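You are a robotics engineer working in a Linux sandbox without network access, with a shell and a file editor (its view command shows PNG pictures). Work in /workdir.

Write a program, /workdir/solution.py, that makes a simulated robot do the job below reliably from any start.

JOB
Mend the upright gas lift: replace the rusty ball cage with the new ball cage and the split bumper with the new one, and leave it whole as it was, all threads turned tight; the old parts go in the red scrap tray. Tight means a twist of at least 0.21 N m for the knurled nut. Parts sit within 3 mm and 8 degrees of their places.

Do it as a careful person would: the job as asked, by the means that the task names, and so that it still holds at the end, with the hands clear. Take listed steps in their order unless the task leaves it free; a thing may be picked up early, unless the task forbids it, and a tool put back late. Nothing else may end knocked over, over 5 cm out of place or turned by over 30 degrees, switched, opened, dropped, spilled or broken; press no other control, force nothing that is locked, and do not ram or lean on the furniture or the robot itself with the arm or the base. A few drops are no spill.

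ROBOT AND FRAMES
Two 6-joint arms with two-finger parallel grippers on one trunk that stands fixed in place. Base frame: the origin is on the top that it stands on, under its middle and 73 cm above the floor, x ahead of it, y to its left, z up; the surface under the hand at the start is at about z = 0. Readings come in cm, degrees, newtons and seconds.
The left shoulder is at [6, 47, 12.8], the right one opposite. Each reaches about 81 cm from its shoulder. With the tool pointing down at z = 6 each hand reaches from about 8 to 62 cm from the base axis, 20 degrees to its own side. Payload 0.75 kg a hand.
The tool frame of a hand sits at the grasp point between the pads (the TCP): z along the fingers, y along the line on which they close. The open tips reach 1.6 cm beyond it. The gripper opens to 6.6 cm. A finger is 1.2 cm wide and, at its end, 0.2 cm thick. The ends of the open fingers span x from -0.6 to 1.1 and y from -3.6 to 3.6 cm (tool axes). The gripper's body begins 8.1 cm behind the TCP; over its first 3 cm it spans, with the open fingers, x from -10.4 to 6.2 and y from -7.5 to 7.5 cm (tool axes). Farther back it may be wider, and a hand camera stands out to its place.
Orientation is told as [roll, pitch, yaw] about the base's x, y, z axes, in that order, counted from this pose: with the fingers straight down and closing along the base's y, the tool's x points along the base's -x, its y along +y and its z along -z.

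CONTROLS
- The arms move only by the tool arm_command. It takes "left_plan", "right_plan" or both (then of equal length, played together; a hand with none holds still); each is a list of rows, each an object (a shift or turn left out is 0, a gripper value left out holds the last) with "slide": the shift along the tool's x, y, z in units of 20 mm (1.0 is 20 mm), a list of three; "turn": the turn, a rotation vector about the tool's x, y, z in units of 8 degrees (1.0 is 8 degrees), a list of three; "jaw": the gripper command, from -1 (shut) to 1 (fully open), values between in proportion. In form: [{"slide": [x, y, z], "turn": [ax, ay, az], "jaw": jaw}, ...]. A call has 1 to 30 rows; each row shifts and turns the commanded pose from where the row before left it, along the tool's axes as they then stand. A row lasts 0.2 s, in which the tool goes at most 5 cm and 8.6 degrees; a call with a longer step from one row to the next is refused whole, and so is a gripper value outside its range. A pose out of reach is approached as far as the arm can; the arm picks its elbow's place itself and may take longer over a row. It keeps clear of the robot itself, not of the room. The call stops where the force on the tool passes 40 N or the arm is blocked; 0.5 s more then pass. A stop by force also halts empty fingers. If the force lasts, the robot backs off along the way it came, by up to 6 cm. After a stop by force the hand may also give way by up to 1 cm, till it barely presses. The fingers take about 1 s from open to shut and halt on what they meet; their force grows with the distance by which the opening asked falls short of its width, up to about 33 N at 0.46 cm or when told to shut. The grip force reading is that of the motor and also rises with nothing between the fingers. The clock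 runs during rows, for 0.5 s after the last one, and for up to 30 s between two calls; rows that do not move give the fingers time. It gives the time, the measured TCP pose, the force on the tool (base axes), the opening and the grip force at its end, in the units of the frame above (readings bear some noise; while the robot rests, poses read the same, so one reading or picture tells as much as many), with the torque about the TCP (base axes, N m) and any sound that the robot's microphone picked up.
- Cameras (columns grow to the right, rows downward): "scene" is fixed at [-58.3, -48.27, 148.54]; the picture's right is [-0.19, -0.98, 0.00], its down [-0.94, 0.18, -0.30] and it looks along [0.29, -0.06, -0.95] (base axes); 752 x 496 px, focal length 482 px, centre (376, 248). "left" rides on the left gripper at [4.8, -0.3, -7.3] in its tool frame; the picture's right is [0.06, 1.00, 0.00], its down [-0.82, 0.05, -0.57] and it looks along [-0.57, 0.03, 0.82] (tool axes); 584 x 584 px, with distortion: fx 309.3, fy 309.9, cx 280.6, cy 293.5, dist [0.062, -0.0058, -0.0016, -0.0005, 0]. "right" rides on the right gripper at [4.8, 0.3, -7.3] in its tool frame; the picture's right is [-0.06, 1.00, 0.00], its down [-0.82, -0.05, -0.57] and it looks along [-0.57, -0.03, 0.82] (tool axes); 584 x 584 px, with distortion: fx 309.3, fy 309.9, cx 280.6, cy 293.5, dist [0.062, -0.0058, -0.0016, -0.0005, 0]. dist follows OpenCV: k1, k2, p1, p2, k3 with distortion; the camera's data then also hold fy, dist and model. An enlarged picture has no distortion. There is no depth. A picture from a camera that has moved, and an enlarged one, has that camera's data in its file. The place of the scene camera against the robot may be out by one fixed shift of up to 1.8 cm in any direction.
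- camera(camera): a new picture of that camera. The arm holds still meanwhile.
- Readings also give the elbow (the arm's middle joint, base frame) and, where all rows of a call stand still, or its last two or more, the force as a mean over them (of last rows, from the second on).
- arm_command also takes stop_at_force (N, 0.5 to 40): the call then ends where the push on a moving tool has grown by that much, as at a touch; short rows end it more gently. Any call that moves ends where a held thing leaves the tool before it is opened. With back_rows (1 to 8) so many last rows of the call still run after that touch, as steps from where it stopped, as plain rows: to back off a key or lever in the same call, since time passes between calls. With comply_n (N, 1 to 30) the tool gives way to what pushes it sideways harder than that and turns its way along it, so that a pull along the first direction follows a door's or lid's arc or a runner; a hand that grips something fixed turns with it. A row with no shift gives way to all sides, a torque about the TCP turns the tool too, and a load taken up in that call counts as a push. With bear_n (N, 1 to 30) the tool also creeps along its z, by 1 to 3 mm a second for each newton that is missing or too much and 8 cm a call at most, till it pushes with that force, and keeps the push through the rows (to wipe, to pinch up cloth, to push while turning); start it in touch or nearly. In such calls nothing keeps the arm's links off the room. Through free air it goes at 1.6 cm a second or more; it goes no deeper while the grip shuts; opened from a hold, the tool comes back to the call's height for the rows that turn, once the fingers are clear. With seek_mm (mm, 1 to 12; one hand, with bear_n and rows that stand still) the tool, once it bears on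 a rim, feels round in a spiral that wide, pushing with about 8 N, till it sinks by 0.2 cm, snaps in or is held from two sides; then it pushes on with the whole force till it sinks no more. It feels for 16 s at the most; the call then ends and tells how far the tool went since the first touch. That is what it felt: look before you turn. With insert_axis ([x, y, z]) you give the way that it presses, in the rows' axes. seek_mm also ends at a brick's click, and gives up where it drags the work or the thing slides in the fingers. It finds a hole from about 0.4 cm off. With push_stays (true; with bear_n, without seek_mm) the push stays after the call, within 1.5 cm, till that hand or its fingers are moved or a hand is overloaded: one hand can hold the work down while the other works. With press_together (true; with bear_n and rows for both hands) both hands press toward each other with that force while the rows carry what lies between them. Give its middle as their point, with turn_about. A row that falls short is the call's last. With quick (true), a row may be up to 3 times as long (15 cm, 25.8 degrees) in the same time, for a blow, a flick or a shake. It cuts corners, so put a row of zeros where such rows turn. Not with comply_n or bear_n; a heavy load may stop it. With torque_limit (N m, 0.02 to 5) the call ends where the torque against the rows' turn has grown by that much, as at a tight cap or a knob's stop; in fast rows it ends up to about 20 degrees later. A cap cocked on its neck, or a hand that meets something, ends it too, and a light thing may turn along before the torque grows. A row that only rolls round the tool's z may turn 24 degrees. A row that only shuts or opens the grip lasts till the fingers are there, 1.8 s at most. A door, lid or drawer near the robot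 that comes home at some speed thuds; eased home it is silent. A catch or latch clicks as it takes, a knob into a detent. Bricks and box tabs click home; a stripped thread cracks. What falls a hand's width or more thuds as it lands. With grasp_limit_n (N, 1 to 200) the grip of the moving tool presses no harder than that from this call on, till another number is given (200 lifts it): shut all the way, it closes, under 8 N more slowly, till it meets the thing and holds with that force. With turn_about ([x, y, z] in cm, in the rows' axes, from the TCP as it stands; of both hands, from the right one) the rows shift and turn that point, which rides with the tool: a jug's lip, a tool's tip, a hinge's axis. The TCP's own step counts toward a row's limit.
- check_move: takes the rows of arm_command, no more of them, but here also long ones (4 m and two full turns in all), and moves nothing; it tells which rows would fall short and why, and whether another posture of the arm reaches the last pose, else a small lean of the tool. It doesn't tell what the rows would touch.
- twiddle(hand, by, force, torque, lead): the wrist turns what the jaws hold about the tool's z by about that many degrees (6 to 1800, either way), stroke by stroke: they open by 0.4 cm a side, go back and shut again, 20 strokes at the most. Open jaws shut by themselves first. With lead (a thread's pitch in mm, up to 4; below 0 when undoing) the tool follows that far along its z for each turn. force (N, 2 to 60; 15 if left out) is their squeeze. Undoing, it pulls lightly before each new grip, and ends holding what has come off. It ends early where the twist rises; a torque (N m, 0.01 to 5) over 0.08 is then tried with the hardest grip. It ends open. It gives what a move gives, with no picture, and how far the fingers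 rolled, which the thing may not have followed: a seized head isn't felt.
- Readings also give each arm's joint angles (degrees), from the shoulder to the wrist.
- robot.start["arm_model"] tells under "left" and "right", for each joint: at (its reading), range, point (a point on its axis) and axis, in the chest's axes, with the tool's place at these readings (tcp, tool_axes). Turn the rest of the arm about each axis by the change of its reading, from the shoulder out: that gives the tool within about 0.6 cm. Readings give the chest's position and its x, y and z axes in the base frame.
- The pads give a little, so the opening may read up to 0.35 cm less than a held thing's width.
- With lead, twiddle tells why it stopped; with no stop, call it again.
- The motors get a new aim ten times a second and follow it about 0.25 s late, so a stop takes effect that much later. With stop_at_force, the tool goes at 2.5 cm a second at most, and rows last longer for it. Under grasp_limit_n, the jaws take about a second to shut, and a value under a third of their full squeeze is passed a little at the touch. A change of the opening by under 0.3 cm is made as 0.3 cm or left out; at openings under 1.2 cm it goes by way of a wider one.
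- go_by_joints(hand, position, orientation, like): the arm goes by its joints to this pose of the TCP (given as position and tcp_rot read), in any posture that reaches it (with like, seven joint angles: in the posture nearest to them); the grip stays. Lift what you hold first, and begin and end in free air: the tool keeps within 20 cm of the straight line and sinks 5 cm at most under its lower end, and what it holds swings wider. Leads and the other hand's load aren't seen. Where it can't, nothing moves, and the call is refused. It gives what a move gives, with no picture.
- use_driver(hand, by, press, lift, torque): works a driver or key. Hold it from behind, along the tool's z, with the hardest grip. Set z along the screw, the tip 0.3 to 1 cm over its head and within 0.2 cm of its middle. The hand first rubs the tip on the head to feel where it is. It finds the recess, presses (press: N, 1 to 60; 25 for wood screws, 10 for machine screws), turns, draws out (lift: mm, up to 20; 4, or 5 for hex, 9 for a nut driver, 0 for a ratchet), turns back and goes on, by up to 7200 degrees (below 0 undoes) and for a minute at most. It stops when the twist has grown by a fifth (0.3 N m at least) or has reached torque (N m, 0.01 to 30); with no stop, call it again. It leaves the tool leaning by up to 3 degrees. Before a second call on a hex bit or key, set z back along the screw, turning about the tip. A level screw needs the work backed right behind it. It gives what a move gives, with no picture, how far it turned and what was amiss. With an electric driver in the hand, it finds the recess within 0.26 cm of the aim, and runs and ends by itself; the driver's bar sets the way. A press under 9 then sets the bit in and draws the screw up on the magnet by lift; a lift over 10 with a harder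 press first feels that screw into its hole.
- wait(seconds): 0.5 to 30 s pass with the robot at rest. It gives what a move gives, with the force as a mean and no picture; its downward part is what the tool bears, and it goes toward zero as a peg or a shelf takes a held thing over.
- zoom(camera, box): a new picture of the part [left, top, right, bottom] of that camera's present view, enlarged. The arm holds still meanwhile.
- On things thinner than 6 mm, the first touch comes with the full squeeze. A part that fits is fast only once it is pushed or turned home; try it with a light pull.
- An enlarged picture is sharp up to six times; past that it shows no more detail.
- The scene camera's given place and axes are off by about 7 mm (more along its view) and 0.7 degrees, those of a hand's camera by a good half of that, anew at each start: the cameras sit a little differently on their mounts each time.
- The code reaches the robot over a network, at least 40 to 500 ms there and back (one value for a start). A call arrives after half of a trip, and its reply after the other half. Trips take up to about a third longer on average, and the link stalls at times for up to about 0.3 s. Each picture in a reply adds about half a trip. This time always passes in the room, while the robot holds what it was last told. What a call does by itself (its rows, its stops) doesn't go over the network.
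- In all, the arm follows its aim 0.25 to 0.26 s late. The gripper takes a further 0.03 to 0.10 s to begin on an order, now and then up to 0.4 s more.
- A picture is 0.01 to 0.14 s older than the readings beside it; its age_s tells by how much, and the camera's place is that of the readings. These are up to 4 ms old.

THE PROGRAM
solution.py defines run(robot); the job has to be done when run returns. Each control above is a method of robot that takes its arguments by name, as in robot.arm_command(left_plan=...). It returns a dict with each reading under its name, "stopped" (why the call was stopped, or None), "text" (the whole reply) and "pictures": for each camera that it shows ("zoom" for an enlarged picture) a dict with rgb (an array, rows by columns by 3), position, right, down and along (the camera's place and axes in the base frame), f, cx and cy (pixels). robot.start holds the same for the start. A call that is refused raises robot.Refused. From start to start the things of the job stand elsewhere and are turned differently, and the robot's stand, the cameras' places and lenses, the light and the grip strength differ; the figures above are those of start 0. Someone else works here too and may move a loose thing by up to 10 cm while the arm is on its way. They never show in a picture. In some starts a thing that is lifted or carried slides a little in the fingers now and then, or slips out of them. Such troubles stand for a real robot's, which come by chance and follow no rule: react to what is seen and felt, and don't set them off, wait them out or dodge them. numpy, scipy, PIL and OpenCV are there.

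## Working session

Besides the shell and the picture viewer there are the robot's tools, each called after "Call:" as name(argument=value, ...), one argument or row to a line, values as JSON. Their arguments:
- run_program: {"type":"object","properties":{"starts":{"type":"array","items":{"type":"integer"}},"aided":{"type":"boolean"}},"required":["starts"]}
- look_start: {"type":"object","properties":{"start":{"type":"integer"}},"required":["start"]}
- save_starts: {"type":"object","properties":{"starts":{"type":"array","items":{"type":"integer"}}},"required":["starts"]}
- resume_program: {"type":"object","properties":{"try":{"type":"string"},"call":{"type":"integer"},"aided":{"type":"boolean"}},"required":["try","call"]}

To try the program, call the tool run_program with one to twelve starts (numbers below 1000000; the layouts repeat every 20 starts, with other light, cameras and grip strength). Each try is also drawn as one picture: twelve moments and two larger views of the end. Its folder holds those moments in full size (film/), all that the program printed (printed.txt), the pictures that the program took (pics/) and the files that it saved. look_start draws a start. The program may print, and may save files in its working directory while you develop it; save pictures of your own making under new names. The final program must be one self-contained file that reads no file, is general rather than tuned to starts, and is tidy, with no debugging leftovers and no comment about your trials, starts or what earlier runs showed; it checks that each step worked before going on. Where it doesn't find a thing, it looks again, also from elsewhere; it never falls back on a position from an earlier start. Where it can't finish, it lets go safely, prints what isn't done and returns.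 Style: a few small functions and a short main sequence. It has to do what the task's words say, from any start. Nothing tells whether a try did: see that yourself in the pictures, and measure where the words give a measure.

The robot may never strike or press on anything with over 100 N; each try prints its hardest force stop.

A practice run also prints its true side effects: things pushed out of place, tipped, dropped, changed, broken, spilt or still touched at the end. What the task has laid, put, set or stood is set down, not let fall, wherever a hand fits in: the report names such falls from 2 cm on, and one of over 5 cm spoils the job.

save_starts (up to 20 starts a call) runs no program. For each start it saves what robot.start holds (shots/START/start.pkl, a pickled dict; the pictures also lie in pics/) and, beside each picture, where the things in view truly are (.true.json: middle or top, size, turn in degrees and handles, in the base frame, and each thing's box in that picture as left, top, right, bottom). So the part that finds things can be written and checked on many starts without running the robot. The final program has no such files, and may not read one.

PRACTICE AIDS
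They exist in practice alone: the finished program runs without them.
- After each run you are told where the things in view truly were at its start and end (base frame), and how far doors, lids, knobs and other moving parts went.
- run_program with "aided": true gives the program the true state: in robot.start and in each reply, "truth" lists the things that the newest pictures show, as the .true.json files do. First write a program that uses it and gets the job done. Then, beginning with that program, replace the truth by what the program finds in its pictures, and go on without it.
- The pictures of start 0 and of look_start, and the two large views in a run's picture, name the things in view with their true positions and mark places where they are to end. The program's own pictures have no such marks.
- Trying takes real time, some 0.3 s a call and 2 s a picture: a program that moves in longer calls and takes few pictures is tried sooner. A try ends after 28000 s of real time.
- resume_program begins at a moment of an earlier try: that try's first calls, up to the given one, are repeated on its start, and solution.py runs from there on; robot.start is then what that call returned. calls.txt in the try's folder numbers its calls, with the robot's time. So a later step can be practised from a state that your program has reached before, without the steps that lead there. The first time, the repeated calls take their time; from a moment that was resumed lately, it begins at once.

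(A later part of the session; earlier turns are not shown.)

```bash
cd /workdir && cat build.sh && cat src/a_head.py src/b_vision.py src/c_find.py
```

```text
#!/bin/bash
cd /workdir
if [ "$1" = final ]; then cat src/[a-f]_*.py | grep -v '#D$' > solution.py; else cat src/[a-f]_*.py src/z_debug.py > solution.py; fi
python3 -m py_compile solution.py && wc -l solution.py
"""Mends the upright gas lift: swaps its split bumper and rusty ball cage for the new ones.

All places are measured by fitting the edges of simple models to the hand cameras' pictures.
Lengths are in cm, angles in degrees. A part's place is the middle of its underside.
"""
import cv2
import numpy as np
from scipy.optimize import least_squares
from scipy.spatial.transform import Rotation

UP = np.array([0.0, 0.0, 1.0])
LEVEL = np.eye(3)
TOOL_DOWN = np.diag([-1.0, 1.0, -1.0])
RIM = np.array([[np.cos(angle), np.sin(angle), 0] for angle in np.radians(np.arange(0, 360, 5))])
WORKSPACE = (0, 62), (-55, 60)
JOINTS = [0, 1, 3, 4, 5, 6]
TIP = 1.6  # from the tool point to the fingertips
PAD = 0.3  # from the tool point to the middle of the pads
OPEN = 6.6
WRIST = 20.0  # from the wrist to the tool point
REACH = 59.0  # from the shoulder to the wrist
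STROKE = 165  # the last joint turns this far to either side

# Shapes are stacks of drums: (radius, bottom, top, rounding, bore).
STAND = [(6, 0.1, 1.6, 0.2, 0), (2.6, 1.4, 4.75, 0.2, 0), (1.4, 4.75, 12.35, 0, 0), (0.5, 12.5, 16.7, 0, 0), (0.4, 16.8, 18.1, 0, 0)]
WASHER = [(1.3, 0, 0.6, 0, 0.55)]
CAGE = [(1.3, 0.12, 0.68, 0, 0.55)]
BUMPER = [(1.25, 0, 1.8, 0, 0.55)]
TUBE = [(2.5, 0, 10.8, 0, 0.55)]
NUT = [(1.48, 0.4, 1.3, 0, 0.4)]
ROD_TIP = 18.2
SHOULDER = 16.8
HANDOVER = -9, -14  # where the arms pass parts to each other: ahead of the stand, and toward the fitting arm
THREAD = 0.75  # how far the nut travels on the thread


class Setback(Exception):
    """A step that went wrong and may be tried again."""


def spin(vector):
    return Rotation.from_rotvec(vector, degrees=True).as_matrix()


def turn_between(start, end):
    return Rotation.from_matrix(end @ start.T).as_rotvec(degrees=True)


def attitude(roll=0.0, pitch=0.0, yaw=0.0):
    return Rotation.from_euler("xyz", [roll, pitch, yaw], degrees=True).as_matrix() @ TOOL_DOWN


def righting(axis):
    """The least turn that makes this axis point up."""
    return Rotation.align_vectors([UP], [axis])[0].as_matrix()


def bearing(vector):
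    return np.degrees(np.arctan2(vector[1], vector[0]))


def level_distance(a, b):
    return np.linalg.norm((a - b)[..., :2], axis=-1)


class View:
    """A picture together with the pose of the camera that took it."""

    def __init__(self, picture, eye, axes, board):
        self.rgb, self.eye, self.axes, self.board = picture["rgb"], eye, axes, board
        self.focal = np.array([picture["f"], picture.get("fy", picture["f"])])
        self.centre = np.array([picture["cx"], picture["cy"]]) - 0.5
        self.dist = np.array(picture.get("dist", np.zeros(5)), float)
        self.smooth = cv2.GaussianBlur(self.rgb.astype(np.float32) / 255, (0, 0), 0.7)
        self.masked = np.zeros(self.rgb.shape[:2], np.uint8)

    def project(self, points):
        local = (points - self.eye) @ self.axes
        depth = np.maximum(local[..., 2], 0.35 * np.linalg.norm(local, axis=-1))
        x, y = local[..., 0] / depth, local[..., 1] / depth
        k1, k2, p1, p2, k3 = self.dist
        rr = x * x + y * y
        gain = 1 + rr * (k1 + rr * (k2 + rr * k3))
        bent = [x * gain + 2 * p1 * x * y + p2 * (rr + 2 * x * x), y * gain + 2 * p2 * x * y + p1 * (rr + 2 * y * y)]
        return np.stack(bent, -1) * self.focal + self.centre

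    def sample(self, pixels, image=None, border=0):
        pixels = pixels.astype(np.float32)
        image = self.smooth if image is None else image
        return cv2.remap(image, pixels[..., 0], pixels[..., 1], cv2.INTER_LINEAR, borderValue=border)

    def sees(self, pixels):
        return self.sample(pixels, self.masked, 255) == 0

    def tones(self, pixels):
        """Logarithms of the colours at these pixels, against the board's colour."""
        return np.log(self.sample(pixels) + 0.02) - self.board

    def plan(self, height, cell):
        """The level plane at this height, seen from above: its points, their tones, and which of them are in view."""
        x, y = np.meshgrid(*(np.arange(*span, cell) for span in WORKSPACE), indexing="ij")
        points = np.dstack([x, y, np.full_like(x, height)])
        pixels = self.project(points)
        return points, self.tones(pixels), self.sees(pixels)

    def normals(self, points, tangents):
        pixels = self.project(points)
        along = self.project(points + 0.01 * tangents) - pixels
        along /= np.linalg.norm(along, axis=-1, keepdims=True) + 1e-9
        return pixels, along[..., ::-1] * [1, -1]

    def edges(self, pixels, normals, reach):
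        """The strongest edge near each pixel along its normal: its place, its strength, and whether it is in view."""
        steps = np.arange(-reach - 1, reach + 1.01, 0.5)
        line = pixels[:, None] + normals[:, None] * steps[:, None]
        colours = self.sample(line)
        slope = np.linalg.norm(colours[:, 2:] - colours[:, :-2], axis=2)
        before, here, after = slope[:, :-2], slope[:, 1:-1], slope[:, 2:]
        peaks = here * ((here >= before) & (here >= after))
        best = np.arange(len(pixels)), np.argmax(peaks * np.exp(-0.5 * (steps[2:-2] / reach) ** 2), 1)
        bend = np.minimum(before[best] - 2 * here[best] + after[best], -1e-9)
        shift = steps[2:-2][best[1]] + np.clip(0.25 * (before[best] - after[best]) / bend, -0.25, 0.25)
        return pixels + normals * shift[:, None], peaks[best], self.sees(line).all(1)


def hidden(points, eye, radius, low, high):
    """Which points an upright cylinder on the z axis hides from the eye."""
    ray = eye - points
    ends = (np.array([[low + 0.02], [high]]) - points[:, 2]) / ray[:, 2]
    first, last = np.maximum(ends.min(0), 1e-3), np.minimum(ends.max(0), 1)
    nearest = np.clip(-(points[:, :2] * ray[:, :2]).sum(1) / (ray[:, :2] ** 2).sum(1), first, last)
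    return (last > first) & (np.linalg.norm(points[:, :2] + nearest[:, None] * ray[:, :2], axis=1) < radius)


def outline(shape, eye):
    """Points and tangents of the visible edges of a stack of drums (radius, bottom, top, rounding, bore)."""
    out, around = RIM, np.cross(UP, RIM)
    points, tangents = [], []
    for index, (radius, low, high, rounding, bore) in enumerate(shape):
        facing = out @ eye > radius
        found = []
        for height, side, keep in ((high, 1, ~facing | (rounding == 0)), (low, -1, facing)):
            core = out * (radius - rounding) + UP * (height - side * rounding)
            ray = eye - core
            slant = np.clip(side * (np.arctan2(ray[:, 2], (ray * out).sum(1)) - np.pi / 2), 0, np.pi / 2)[:, None]
            found.append(((core + rounding * (out * np.cos(slant) + side * UP * np.sin(slant)))[keep], around[keep]))
        if bore:
            found.append(((out * bore + UP * high)[::2], around[::2]))
        if np.hypot(*eye[:2]) > radius:
            heights = np.arange(low + rounding + 0.1, high - rounding - 0.05, 0.25)
            for side in (1, -1):
                angle = np.arctan2(eye[1], eye[0]) + side * np.arccos(radius / np.hypot(*eye[:2]))
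                flank = radius * np.array([np.cos(angle), np.sin(angle), 0]) + heights[:, None] * UP
                found.append((flank, np.tile(UP, (len(flank), 1))))
        for edge, tangent in found:
            shown = np.ones(len(edge), bool)
            for other, drum in enumerate(shape):
                if other != index:
                    shown &= ~hidden(edge, eye, drum[0] + 0.04, drum[1], drum[2])
            points.append(edge[shown])
            tangents.append(tangent[shown])
    return np.vstack(points), np.vstack(tangents)


def finger_edges(gap, lengths):
    """Outer edge, tip and inner edge of each finger in the tool frame, as (start, direction, stations)."""
    for side in (1, -1):
        mirror = np.array([1, side, 1])
        yield np.array([0.815, gap / 2 + 0.38, TIP]) * mirror, np.array([0.19, 0.476, -1]) * mirror, lengths
        yield np.array([0.815, gap / 2, TIP]) * mirror, np.array([-0.94, 0, 0]), np.linspace(0.15, 0.85, len(lengths))
        yield np.array([-0.125, gap / 2, TIP]) * mirror, np.array([-0.39, 0.115, -1]) * mirror, lengths


def finger_outline(gap):
    edges = list(finger_edges(gap, np.linspace(0.15, 1.5, 22)))
    return (np.vstack([start + at[:, None] * way for start, way, at in edges]),
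            np.vstack([np.tile(way, (len(at), 1)) for _, way, at in edges]))


def fit(view, model, place, axes, spread, reaches=(8, 5, 3, 2, 2)):
    """Moves a model's edges onto the picture's. spread: doubt of its turn (degrees) and shift (cm), in room axes.
    Returns its place, its axes, and the share of its edges in view that match."""
    state, spread = np.zeros(6), np.array(spread, float)

    def posed(change):
        return place + change[3:], spin(change[:3]) @ axes

    def pixels_at(change):
        origin, frame = posed(change)
        return view.project(origin + points @ frame.T)

    for reach in reaches:
        origin, frame = posed(state)
        points, tangents = model(frame.T @ (view.eye - origin))
        pixels, normals = view.normals(origin + points @ frame.T, tangents @ frame.T)
        targets, strength, seen = view.edges(pixels, normals, reach)
        slopes = np.array([((pixels_at(state + step) - pixels) * normals).sum(1) for step in np.eye(6) * 1e-3]).T * 1e3
        for _ in range(4):
            miss = ((pixels_at(state) - targets) * normals).sum(1)
            weight = seen * np.clip(strength / 0.04 - 0.2, 0, 1) / (1 + (miss / (0.3 * reach)) ** 2) ** 2
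            normal = slopes.T @ (weight[:, None] * slopes) + np.diag(spread ** -2)
            state -= np.linalg.solve(normal, slopes.T @ (weight * miss) + state / spread ** 2)
    good = seen & (abs(miss) < 1) & (strength > 0.012)
    return *posed(state), good.sum() / max(seen.sum(), 0.5 * len(seen))


def best_shift(view, model, place, axes, shifts, turns=None):
    """Of many shifts (and small turns) of a model, the index of the one whose edges cross most contrast."""
    points, tangents = model(axes.T @ (view.eye - place))
    keep = slice(None, None, max(1, len(points) // 150))
    arms, tangents = points[keep] @ axes.T, tangents[keep] @ axes.T
    _, normals = view.normals(place + arms, tangents)
    moved = place + arms + shifts[:, None]
    if turns is not None:
        moved = moved + np.cross(np.radians(turns)[:, None], arms)
    pixels = view.project(moved)
    contrast = np.linalg.norm(view.sample(pixels + 2 * normals) - view.sample(pixels - 2 * normals), axis=2)
    inside = view.sees(pixels + 2 * normals) & view.sees(pixels - 2 * normals)
    return np.argmax((np.sqrt(np.minimum(contrast, 0.3)) * inside).sum(1))


def grid(*spans):
    """All combinations of values within each (half width, step)."""
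    axes = [np.arange(-round(half / step), round(half / step) + 1) * step for half, step in spans]
    return np.stack(np.meshgrid(*axes, indexing="ij"), -1).reshape(-1, len(spans))


def solid(shape):
    return lambda eye: outline(shape, eye)


def locate(view, shape, place, span=0.0, axes=LEVEL, lean=0.01, rise=0.5):
    """Fits a shape that stands within the span of this place."""
    if span:
        shifts = grid((span, span / 15), (span, span / 15), (0, 1))
        place = place + shifts[best_shift(view, solid(shape), place, axes, shifts)]
    return fit(view, solid(shape), place, axes, [lean, lean, 0.01, 1, 1, rise], (5, 3, 2, 2))


def first_sight(view, shape, place):
    """Fits the stand in a picture whose camera pose is several degrees off."""
    place = locate(view, shape[:1], place, span=4, rise=2)[0]
    turns = grid((8, 0.5), (8, 0.5), (0, 1))
    axes = spin(turns[best_shift(view, solid(shape), place, LEVEL, 0 * turns, turns)])
    return fit(view, solid(shape), place, axes, [3, 3, 0.01, 1, 1, 1])


def green_foot(view):
    """The rough place of the stand's green foot, or None."""
    points, tones, seen = view.plan(2.8, 0.25)
    greenness = tones[..., 1] - tones[..., 0]
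    green = seen & (greenness - np.median(greenness[seen]) > 0.33)
    disc = cv2.getStructuringElement(cv2.MORPH_ELLIPSE, (49, 49)).astype(np.float32)
    share = cv2.filter2D(green.astype(np.float32), -1, disc / disc.sum())
    return points.reshape(-1, 3)[share.argmax()] - 1.6 * UP if share.max() > 0.25 else None


def circles(view, radius, height, count=8):
    """The likeliest middles of level circles of this radius at this height."""
    cell = 0.1
    points, tones, seen = view.plan(height, cell)
    gx, gy = (cv2.Sobel(tones, -1, *order) / 8 for order in ((0, 1), (1, 0)))
    strength = (gx * gx + gy * gy).sum(2) + 0.03 ** 2
    seen = cv2.erode(seen.astype(np.uint8), np.ones((5, 5), np.uint8))
    x, y = np.meshgrid(*[np.arange(-int(radius / cell) - 3, int(radius / cell) + 4) * cell] * 2, indexing="ij")
    rim, angle = np.exp(-0.5 * ((np.hypot(x, y) - radius) / cell) ** 2), 2 * np.arctan2(y, x)
    score = sum(cv2.filter2D(seen * field.sum(2) / strength, -1, rim * wave(angle) / rim.sum())
                for field, wave in ((gx * gx - gy * gy, np.cos), (2 * gx * gy, np.sin)))
    peaks = (score == cv2.dilate(score, np.ones((21, 21), np.uint8))) & (score > 0.25)
    return points[peaks][np.argsort(-score[peaks])[:count]]


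def top_tone(view, shape, place, axes=LEVEL):
    """The typical tone of a part's top face."""
    radius, _, top, _, bore = shape[0]
    points = RIM * (bore + (radius - bore) * np.array([0.2, 0.5, 0.8]))[:, None, None] + top * UP
    return np.median(view.tones(view.project(place + points @ axes.T)), axis=(0, 1))


def rim_shows(view, radius, height, stand):
    """The share of a circle round the stand's rod that shows as an edge."""
    def circle(eye):
        points = RIM * radius + height * UP
        shown = ~hidden(points, eye, 0.56, 0, ROD_TIP)
        return points[shown], np.cross(UP, RIM)[shown]

    return fit(view, circle, stand, LEVEL, [0.01, 0.01, 0.01, 0.02, 0.02, 0.01], (2, 2))[2]


def bare_board(view, height, cell):
    """Which cells of the plan show nothing but the board."""
    _, tones, seen = view.plan(height, cell)
    hue = np.linalg.norm(np.diff(cv2.GaussianBlur(tones, (0, 0), 1), axis=2), axis=2)
    grain = abs(cv2.GaussianBlur(tones.mean(2), (0, 0), 1) - cv2.GaussianBlur(tones.mean(2), (0, 0), 4))
    return seen & (hue < 0.13) & (grain < 0.07) & (tones.mean(2) > -0.6)


def red_tray(view, height):
    """The middle of the tray's rim at this height and its long direction, or None unless all of it is in view."""
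    cell = 0.2
    points, tones, seen = view.plan(height, cell)
    red = (seen & (tones[..., 0] - tones[..., 1] > 0.45) & (tones[..., 1] - tones[..., 2] < 0.1)).astype(np.uint8)
    for contour in cv2.findContours(red, cv2.RETR_EXTERNAL, cv2.CHAIN_APPROX_SIMPLE)[0]:
        corners = cv2.boxPoints(cv2.minAreaRect(contour))[:, ::-1] * cell + points[0, 0, :2]
        short, long = sorted(np.diff(corners[:3], axis=0), key=np.linalg.norm)
        if 8 < np.linalg.norm(short) < 12.5 and 12.5 < np.linalg.norm(long) < 17:
            return np.r_[corners.mean(0), height], np.r_[long / np.linalg.norm(long), 0]
    return None
```

```bash
cd /workdir && cat src/d_arm.py src/e_bench.py
```

```text
class Arm:
    """One arm: its kinematics, the calibration of its joints and camera, and motion against joint friction."""

    FRICTION = np.array([0.28, 0.58, 0.45, 0.15, 0.15, 0.4])

    def __init__(self, robot, hand):
        self.robot, self.hand = robot, hand
        model, chest = robot.start["arm_model"][hand], np.array(robot.start["chest position"])
        self.home = np.array(model["at"])[JOINTS]
        self.pivots = np.array(model["point"])[JOINTS] + chest
        self.hinges = np.array(model["axis"])[JOINTS]
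        self.home_pose = np.array(model["tcp"]) + chest, Rotation.from_matrix(np.array(model["tool_axes"]).T).as_matrix()
        self.shoulder = self.pivots[1]
        self.side = np.sign(self.shoulder[1])
        self.offset = np.zeros(6)
        self.sag = np.array([0, -0.35, -0.05, 0.2, 0, 0])
        self.board = np.zeros(3, np.float32)
        self.part = self.hold = None
        self.read(robot.start)
        self.aim, self.wanted = self.angles.copy(), self.axes
        picture = robot.start["pictures"][hand]
        lens = Rotation.from_matrix(np.array([picture["right"], picture["down"], picture["along"]]).T).as_matrix()
        self.mount = self.axes.T @ (picture["position"] - self.place), self.axes.T @ lens

    def forward(self, angles):
        axes, shift, hinges, pivots = np.eye(3), np.zeros(3), [], []
        for hinge, pivot, turn in zip(self.hinges, self.pivots, spin(self.hinges * (angles - self.home)[:, None])):
            hinges.append(axes @ hinge)
            pivots.append(axes @ pivot + shift)
            shift, axes = shift + axes @ (pivot - turn @ pivot), axes @ turn
        place = axes @ self.home_pose[0] + shift
        jacobian = np.vstack([np.radians(np.cross(hinges, place - np.array(pivots))).T, np.array(hinges).T])
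        return place, axes @ self.home_pose[1], jacobian

    def inverse(self, place, axes, angles):
        for _ in range(40):
            at, frame, jacobian = self.forward(angles)
            miss = np.r_[place - at, turn_between(frame, axes)]
            if abs(miss).max() < 1e-4:
                return angles
            step = np.linalg.lstsq(jacobian, miss, rcond=None)[0]
            angles = angles + step * min(1, 15 / abs(step).max())
        raise Setback("a place is out of the arm's reach")

    def within_reach(self, place, axes):
        """This place, drawn in toward the shoulder as far as the arm needs."""
        wrist = place - WRIST * axes[:, 2] - self.shoulder
        share = np.sqrt(REACH ** 2 - wrist[2] ** 2) / np.hypot(*wrist[:2])
        return place - np.r_[wrist[:2], 0] * max(0, 1 - share)

    def last_joint(self, place, axes):
        """About the angle that the last joint has in this pose."""
        toward = place - WRIST * axes[:, 2] - self.shoulder
        return (bearing(np.cross(axes[:, 1], UP)) - bearing(toward) + 180) % 360 - 180

    def reaches(self, place, axes):
        return np.allclose(self.within_reach(place, axes), place) and abs(self.last_joint(place, axes)) < STROKE - 10

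    def read(self, reply):
        self.reply = reply
        rough = np.array(reply[self.hand + "_joint angles"])[JOINTS]
        self.angles = self.inverse(np.array(reply[self.hand + "_position"]), attitude(*reply[self.hand + "_tcp_rot"]), rough)
        self.place, self.axes = self.forward(self.angles + self.offset)[:2]
        self.gap = reply[self.hand + "_finger_gap"]

    def command(self, rows, **options):
        """Plays rows. Returns why the call was stopped, or None."""
        self.read(self.robot.arm_command(**{self.hand + "_plan": rows}, **options))
        if self.reply["stopped"]:
            self.aim = self.angles.copy()
        return self.reply["stopped"]

    def send(self, aims):
        """Plays a list of joint aims as rows."""
        for first in range(0, len(aims), 30):
            rows, (place, axes, _) = [], self.forward(self.aim)
            for self.aim in aims[first:first + 30]:
                at, frame, _ = self.forward(self.aim)
                rows.append({"slide": (axes.T @ (at - place) / 2).tolist(), "turn": (axes.T @ turn_between(axes, frame) / 8).tolist()})
                place, axes = at, frame
            if self.command(rows):
                raise Setback(self.reply["stopped"])

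    def move(self, place, axes=None, step=2.5, learn=True):
        """Goes in a straight line, leading each joint by its friction."""
        self.wanted = self.wanted if axes is None else axes
        turn = turn_between(self.axes, self.wanted)
        count = int(np.ceil(max(np.linalg.norm(place - self.place) / step, np.linalg.norm(turn) / 6, 1)))
        shares = np.arange(1, count + 1) / count
        if count > 2:
            shares = np.r_[shares[:-1], 1 - 0.5 / count, 1 - 0.15 / count, 1]
        path, angles = [], self.angles + self.offset
        for share in shares:
            angles = self.inverse(self.place + share * (place - self.place), spin(share * turn) @ self.axes, angles)
            path.append(angles - self.offset)
        start, anchor, way, aims = self.angles, self.angles, np.zeros(6), []
        for angles in path:
            moving = abs(angles - anchor) > 0.08
            way, anchor = np.where(moving, np.sign(angles - anchor), way), np.where(moving, angles, anchor)
            aims.append(angles + self.sag + way * self.FRICTION)
        self.send(aims + aims[-1:])
        if learn:
            self.sag = self.sag + 0.4 * ((way != 0) & (abs(self.angles - start) > 0.3)) * np.clip(path[-1] - self.angles, -0.6, 0.6)

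    def settle(self, place, sideways=0.06, upward=0.1, tries=10):
        """Nudges the three big joints till the tool is at the place."""
        sag = self.sag
        for _ in range(tries):
            miss = place - self.place
            if np.hypot(*miss[:2]) < sideways and abs(miss[2]) < upward:
                return
            jacobian = self.forward(self.angles + self.offset)[2]
            nudge = np.r_[np.linalg.solve(jacobian[:3, :3], miss), 0, 0, 0]
            way = np.sign(nudge) * (abs(nudge) > [0.04, 0.08, 0.1, 1, 1, 1])
            goal = self.angles + nudge * abs(way)
            self.send([np.r_[(goal + self.sag + way * self.FRICTION)[:3], self.aim[3:]]] * 2)
            self.sag = self.sag + 0.4 * abs(way) * np.clip(goal - self.angles, -0.4, 0.4)
        P('   unsettled', place - self.place)  #D
        self.sag = sag

    def roll(self, angle, step=23.9, **options):
        """Turns the last joint alone to this angle; upward is anticlockwise from above. Returns why it was stopped, or None."""
        start, by = self.aim[5], angle - self.aim[5]
        count = int(np.ceil(abs(by) / step)) or 1
        self.aim = np.r_[self.aim[:5], angle]
        stopped = self.command([{"turn": [0, 0, -by / count / 8]}] * count, **options)
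        self.wanted = self.wanted @ spin(UP * (start - self.aim[5]))
        return stopped

    def jaws(self, gap, force=200):
        self.command([{"jaw": min(1.0, 2 * gap / OPEN - 1)}], grasp_limit_n=force)

    def grips(self, part):
        return abs(self.gap + 0.12 - 2 * part.radius) < 0.35

    def take(self, part, place):
        """Notes that the fingers hold this part, which stands upright at this place."""
        self.part, self.hold = part, (self.axes.T @ (place - self.place), self.axes.T)

    def holding_at(self, place, axes):
        """The tool pose, near this attitude, that puts the held part upright at this place."""
        axes = righting(axes @ self.hold[1][:, 2]) @ axes
        return place - axes @ self.hold[0], axes

    def see_held(self, view):
        """Measures how the part lies in the fingers, and masks it in the picture."""
        part = self.part
        if not self.grips(part):
            raise Setback(part.name + " has left the fingers")
        place, axes, match = locate(view, part.shape, self.place + self.axes @ self.hold[0], 0.45, self.axes @ self.hold[1], lean=3)
        P('   held', part.name, self.axes.T @ (place - self.place), 'lean', (self.axes.T @ axes)[:2, 2] * 57.3, match)  #D
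        if match < 0.5:
            raise Setback(part.name + " lies askew in the fingers")
        self.hold = self.axes.T @ (place - self.place), self.axes.T @ axes
        rim = RIM * (part.radius + 0.1)
        corners = view.project(place + np.vstack([rim, rim + part.height * UP]) @ axes.T)
        cv2.fillConvexPoly(view.masked, cv2.convexHull(corners.round().astype(np.int32)), 255)

    def look(self):
        picture = self.robot.camera(camera=self.hand)["pictures"][self.hand]
        view = View(picture, self.place + self.axes @ self.mount[0], self.axes @ self.mount[1], self.board)
        edges = [start + at[:, None] * way for start, way, at in finger_edges(self.gap, np.linspace(0, 7, 8))]
        for outer, tip, inner in (edges[:3], edges[3:]):
            corners = view.project(self.place + np.vstack([outer[::-1], tip[:1], inner]) @ self.axes.T)
            cv2.fillPoly(view.masked, [corners.round().astype(np.int32)], 255)
        view.masked = cv2.dilate(view.masked, np.ones((5, 5), np.uint8))
        return view

    def calibrate_camera(self):
        """Finds where the camera sits against the open fingers, from their outline in its picture."""
        view = self.look()
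        view.masked[:] = 0
        edges = finger_outline(self.gap)
        shifts = grid((1.4, 0.1), (1.2, 0.1), (1.4, 0.2)) @ self.axes.T
        place = self.place + shifts[best_shift(view, lambda eye: edges, self.place, self.axes, shifts)]
        place, axes, match = fit(view, lambda eye: edges, place, self.axes, [0.8] * 3 + [1] * 3, (5, 3, 2, 2))
        P(self.hand, 'mount', match, axes.T @ (view.eye - place))  #D
        if match > 0.8:
            self.mount = axes.T @ (view.eye - place), axes.T @ view.axes
        return match > 0.8

    def calibrate_joints(self, sights, known):
        """Finds the joint offsets that make all sights (angles, point, axis) agree on one point of an upright axis."""
        def misses(guess):
            parts = [guess[:6] / [0.8, 0.8, 0.8, 3, 3, 3]] + ([] if known is None else [(guess[6:] - known) / 0.2])
            for angles, point, axis in sights:
                place, axes, _ = self.forward(angles + guess[:6])
                parts += [(place + axes @ point - guess[6:]) / 0.07, (axes @ axis)[:2] / np.radians(0.15)]
            return np.concatenate(parts)

        place, axes, _ = self.forward(sights[0][0] + self.offset)
        found = least_squares(misses, np.r_[self.offset, place + axes @ sights[0][1]], loss="soft_l1").x
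        P(self.hand, 'cal', found, 'res %.2f' % abs(misses(found)[6:]).max())  #D
        self.offset = found[:6]
        self.read(self.reply)
        return found[6:]


class Part:
    """A ring-shaped part: its shape, how high the fingertips take it, its height on the stand, and its top's tone."""

    def __init__(self, name, shape, grip, seat, tone):
        self.name, self.shape, self.grip, self.seat, self.tone = name, shape, grip, seat, np.array(tone)
        self.radius, self.height = shape[0][0], shape[0][2]
        self.opening = min(OPEN, 2 * self.radius + 1.4)
        self.place = None

    def seated(self):
        return [(radius, low + self.seat, high + self.seat, *rest) for radius, low, high, *rest in self.shape]

    def grasp(self, place, axes):
        """The tool pose in which the fingers take the part at this place."""
        return place + (self.grip + 0.45 * abs(axes[2, 0])) * UP - axes @ [PAD, 0, TIP], axes

    def spotted(self, view, place, span, rise=0.5):
        """The part's place, if the picture shows it within the span of this one; else None."""
        place, _, match = locate(view, self.shape, place, span, rise=rise)
        off = top_tone(view, self.shape, place) - self.tone
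        P('   spotted?', self.name, place, match, 'tone', off + self.tone, 'dist %.0f' % np.linalg.norm(place - view.eye)) if match > .7 or span != .4 else 0  #D
        return place if match > 0.7 and np.linalg.norm(np.diff(off)) < 0.45 and abs(off.mean()) < 0.7 else None


def clearance(place, axes, gap, discs):
    """The room between the hand in this pose and these discs (x, y, z, radius)."""
    x, y, z = ((discs[:, :3] - place) @ axes).T
    rise = TIP + 0.8 - z
    fingers = [0.13 + 0.39 * rise, 0.82 + 0.19 * rise, gap / 2 + 0.38 + 0.476 * rise]
    back, front, side = np.where(rise > 9.7, [[10.4], [6.2], [7.5]], fingers)
    room = np.hypot(np.maximum(0, np.maximum(-back - x, x - front)), np.maximum(0, abs(y) - side)) - discs[:, 3]
    return room[rise > 0].min(initial=9)


class Bench:
    """What is known of the work place: where the stand, the tray, the loose parts and the bare board are."""

    CELL = 0.25

    def __init__(self, robot, stack, loose):
        self.fitter, self.helper = Arm(robot, "left"), Arm(robot, "right")
        self.stack, self.loose = list(stack), list(loose)
        self.stand = self.tray = self.busy = None
        self.bare = False

    def other(self, arm):
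        return self.helper if arm is self.fitter else self.fitter

    def shape(self):
        return STAND + [drum for part in self.stack for drum in part.seated()]

    def lying(self, but=None):
        return [part for part in self.loose if part.place is not None and part is not but]

    def obstacles(self, but=None):
        """Discs (x, y, z, radius) that fill the stand and the loose parts."""
        things = [(part.place, part.shape) for part in self.lying(but)] + [(self.stand, self.shape())]
        return np.array([[*(place + z * UP), radius] for place, shape in things for radius, low, high, *_ in shape
                         for z in np.arange(high, low, -1.0)])

    def approach(self, arm, part, place, tilts=(0,), pose=None):
        """A tool pose, clear of everything else, in which the arm can hold the part at this place; or None."""
        discs = self.obstacles(but=part)
        discs = discs[(discs[:, 2] > place[2] + 0.3) | (level_distance(discs, place) > discs[:, 3])]
        for tilt in tilts:
            for yaw in sorted(range(-170, 190, 10), key=abs):
                at, axes = (pose or part.grasp)(place, attitude(0, tilt, yaw))
                if arm.reaches(at + 4 * UP, axes) and clearance(at, axes, part.opening, discs) > 1 - abs(tilt) / 60:
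                    return at, axes
        return None

    def use(self, arm):
        """Gives this arm the room: the other one goes aside."""
        if arm is not self.busy:
            self.rest(self.other(arm))
            self.busy = arm

    def rest(self, arm):
        self.travel(arm, np.array([arm.shoulder[0] + 16, arm.shoulder[1] * 0.72, 27]), attitude())

    def travel(self, arm, place, axes):
        """Goes up, across and down; over the stand's height unless the low way is clear."""
        hang = (arm.part.grip if arm.part else 0) * UP
        height, turn = max(arm.place[2], place[2]), np.linalg.norm(turn_between(arm.axes, axes))
        way, discs = np.linspace([*arm.place[:2], height], [*place[:2], height], 25), self.obstacles()
        if turn > 35 or any(clearance(at - hang, turned, OPEN, discs) < 2 for at in way for turned in (arm.axes, axes)):
            height = max(height, self.stand[2] + ROD_TIP + TIP + hang[2] + 1.3)
        if height > arm.place[2] + 0.5:
            arm.move(arm.within_reach(np.r_[arm.place[:2], height], arm.wanted))
        if abs(arm.last_joint(place, axes) - arm.angles[5]) > 80:
            arm.roll(arm.last_joint(place, axes))
        if height > place[2] + 0.5:
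            arm.move(arm.within_reach(np.r_[place[:2], height], axes), axes)
        arm.move(arm.within_reach(place, axes), axes)

    def find_stand(self):
        """Finds the stand roughly, and gives its work to the nearer arm."""
        for yaw in (None, 60, -60):
            for arm in (self.fitter, self.helper):
                if yaw:
                    arm.move(np.array([22, arm.side * 20, 29]), attitude(yaw=yaw))
                view = arm.look()
                foot = green_foot(view)
                if foot is not None:
                    stand, _, match = first_sight(view, self.shape(), foot)
                    if match > 0.5:
                        self.stand = stand
                        self.fitter, self.helper = sorted((arm, self.other(arm)), key=lambda arm: level_distance(arm.shoulder, stand))
                        return
        raise Setback("the stand is nowhere to be seen")

    def calibrate(self, arm):
        """Calibrates the camera on the fingers, then the joints on the upright stand."""
        self.use(arm)
        axes = attitude(yaw=0 if arm is self.fitter else bearing(self.stand - arm.shoulder))
        known = None if arm is self.fitter else self.stand + 12 * UP
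        stand, sights, mounted = self.stand, [], False
        for back, aside, height in ((2, 0, 28), (4, 6, 24), (4, -5, 24), (1, 0, 23.5), (3, 3, 27), (0, -3, 26), (6, 0, 25)):
            arm.move(arm.within_reach(stand + axes @ [back, aside, -height], axes), axes)
            mounted = mounted or arm.calibrate_camera()
            view = arm.look()
            place, frame, match = fit(view, solid(self.shape()), stand, LEVEL, [1, 1, 0.01, 1, 1, 1], (14, 8, 5, 3, 2, 2))
            if not sights or match < 0.7:
                place, frame, match = first_sight(view, self.shape(), stand)
            P(arm.hand, 'sight', place, turn_between(LEVEL, frame), match)  #D
            if mounted and match > 0.65:
                sights.append((arm.angles, arm.axes.T @ (place + 12 * frame[:, 2] - arm.place), arm.axes.T @ frame[:, 2]))
                stand = arm.calibrate_joints(sights, known) - 12 * UP
                around = view.project(place + 7.5 * RIM)[None]
                arm.board = np.median((view.tones(around) + view.board)[view.sees(around)], axis=0)
            if len(sights) == 4:
                self.stand = stand if known is None else self.stand
                return
        raise Setback(f"the {arm.hand} camera doesn't show the stand and the fingers well enough")

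    def views(self, arm):
        """Pictures of this arm's side of the bench, from one place after another."""
        self.use(arm)
        for ahead, aside, yaw in ((-6, 17, 0), (8, 15, 0), (-15, 5, 0), (-3, 17, 80), (-3, 17, -80), (-15, 28, 0), (8, 32, 0)):
            self.travel(arm, self.stand + [ahead, arm.side * aside, 23], attitude(yaw=yaw))
            yield arm.look()

    def lost(self):
        return [part for part in self.loose if part.place is None and part not in (self.fitter.part, self.helper.part)]

    def missing(self):
        return [part.name for part in self.lost()] + ["the scrap tray"] * (self.tray is None)

    def note(self, view):
        """Notes the bare board, and whatever is missing and shows in this picture."""
        self.bare = self.bare | bare_board(view, self.stand[2], self.CELL)
        self.tray = self.tray or red_tray(view, self.stand[2] + 3)
        for part in self.lost():
            for middle in circles(view, part.radius, self.stand[2] + part.height):
                if part.place is None and all(level_distance(middle, other.place) > 1.8 for other in self.lying()):
                    place = part.spotted(view, middle - part.height * UP, span=0.4, rise=1.5)
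                    if place is not None and abs(place[2] - self.stand[2]) < 2.5:
                        part.place = place

    def search(self):
        """Looks round till nothing is missing."""
        for arm in (self.busy, self.other(self.busy)):
            views = self.views(arm)
            while self.missing() and (view := next(views, None)):
                self.note(view)
        if self.missing():
            raise Setback(" and ".join(self.missing()) + " cannot be found")

    def free_spot(self, arm, wish, takers):
        """The spot of bare board nearest the wish where the arm can put its part and the takers can get it."""
        part, room = arm.part, cv2.distanceTransform(self.bare.astype(np.uint8), cv2.DIST_L2, 3) * self.CELL
        cells = np.argwhere(room[::2, ::2] > part.radius + 0.8) * 2 * self.CELL + [span[0] for span in WORKSPACE]
        spots = np.c_[cells, np.full(len(cells), self.stand[2])]
        spots = spots[level_distance(spots, self.stand) > 11.5]
        for other in self.lying():
            spots = spots[level_distance(spots, other.place) > part.radius + other.radius + 2.5]
        for spot in spots[np.argsort(level_distance(spots, wish))]:
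            pose = self.approach(arm, part, spot, pose=arm.holding_at)
            if pose and all(self.approach(taker, part, spot) for taker in takers):
                return spot, pose[1]
        raise Setback("there is no free spot for " + part.name)

    def in_tray(self, place):
        middle, along = self.tray
        return abs((place - middle) @ along) < 6.5 and abs((place - middle) @ np.cross(UP, along)) < 4.5

    def see_stand(self, view):
        """Measures the stand's place anew."""
        for span in (0, 1.5):
            place, _, match = locate(view, self.shape(), self.stand, span, lean=0.1)
            P('   stand', place, match)  #D
            if match > 0.6:
                self.stand = place
                return
        raise Setback("the stand is not where it was")

    def on_top(self, view, part):
        """Whether this part's top shows at its place on the stand."""
        match = rim_shows(view, part.radius, part.seat + part.height, self.stand)
        P('   on top', part.name, match, np.array([rim_shows(view, r, h, self.stand) for r, h in ((1.25, 14.3), (1.3, 14.9), (1.3, 15.58), (1.3, 16.3))]))  #D
        return match > 0.65
```

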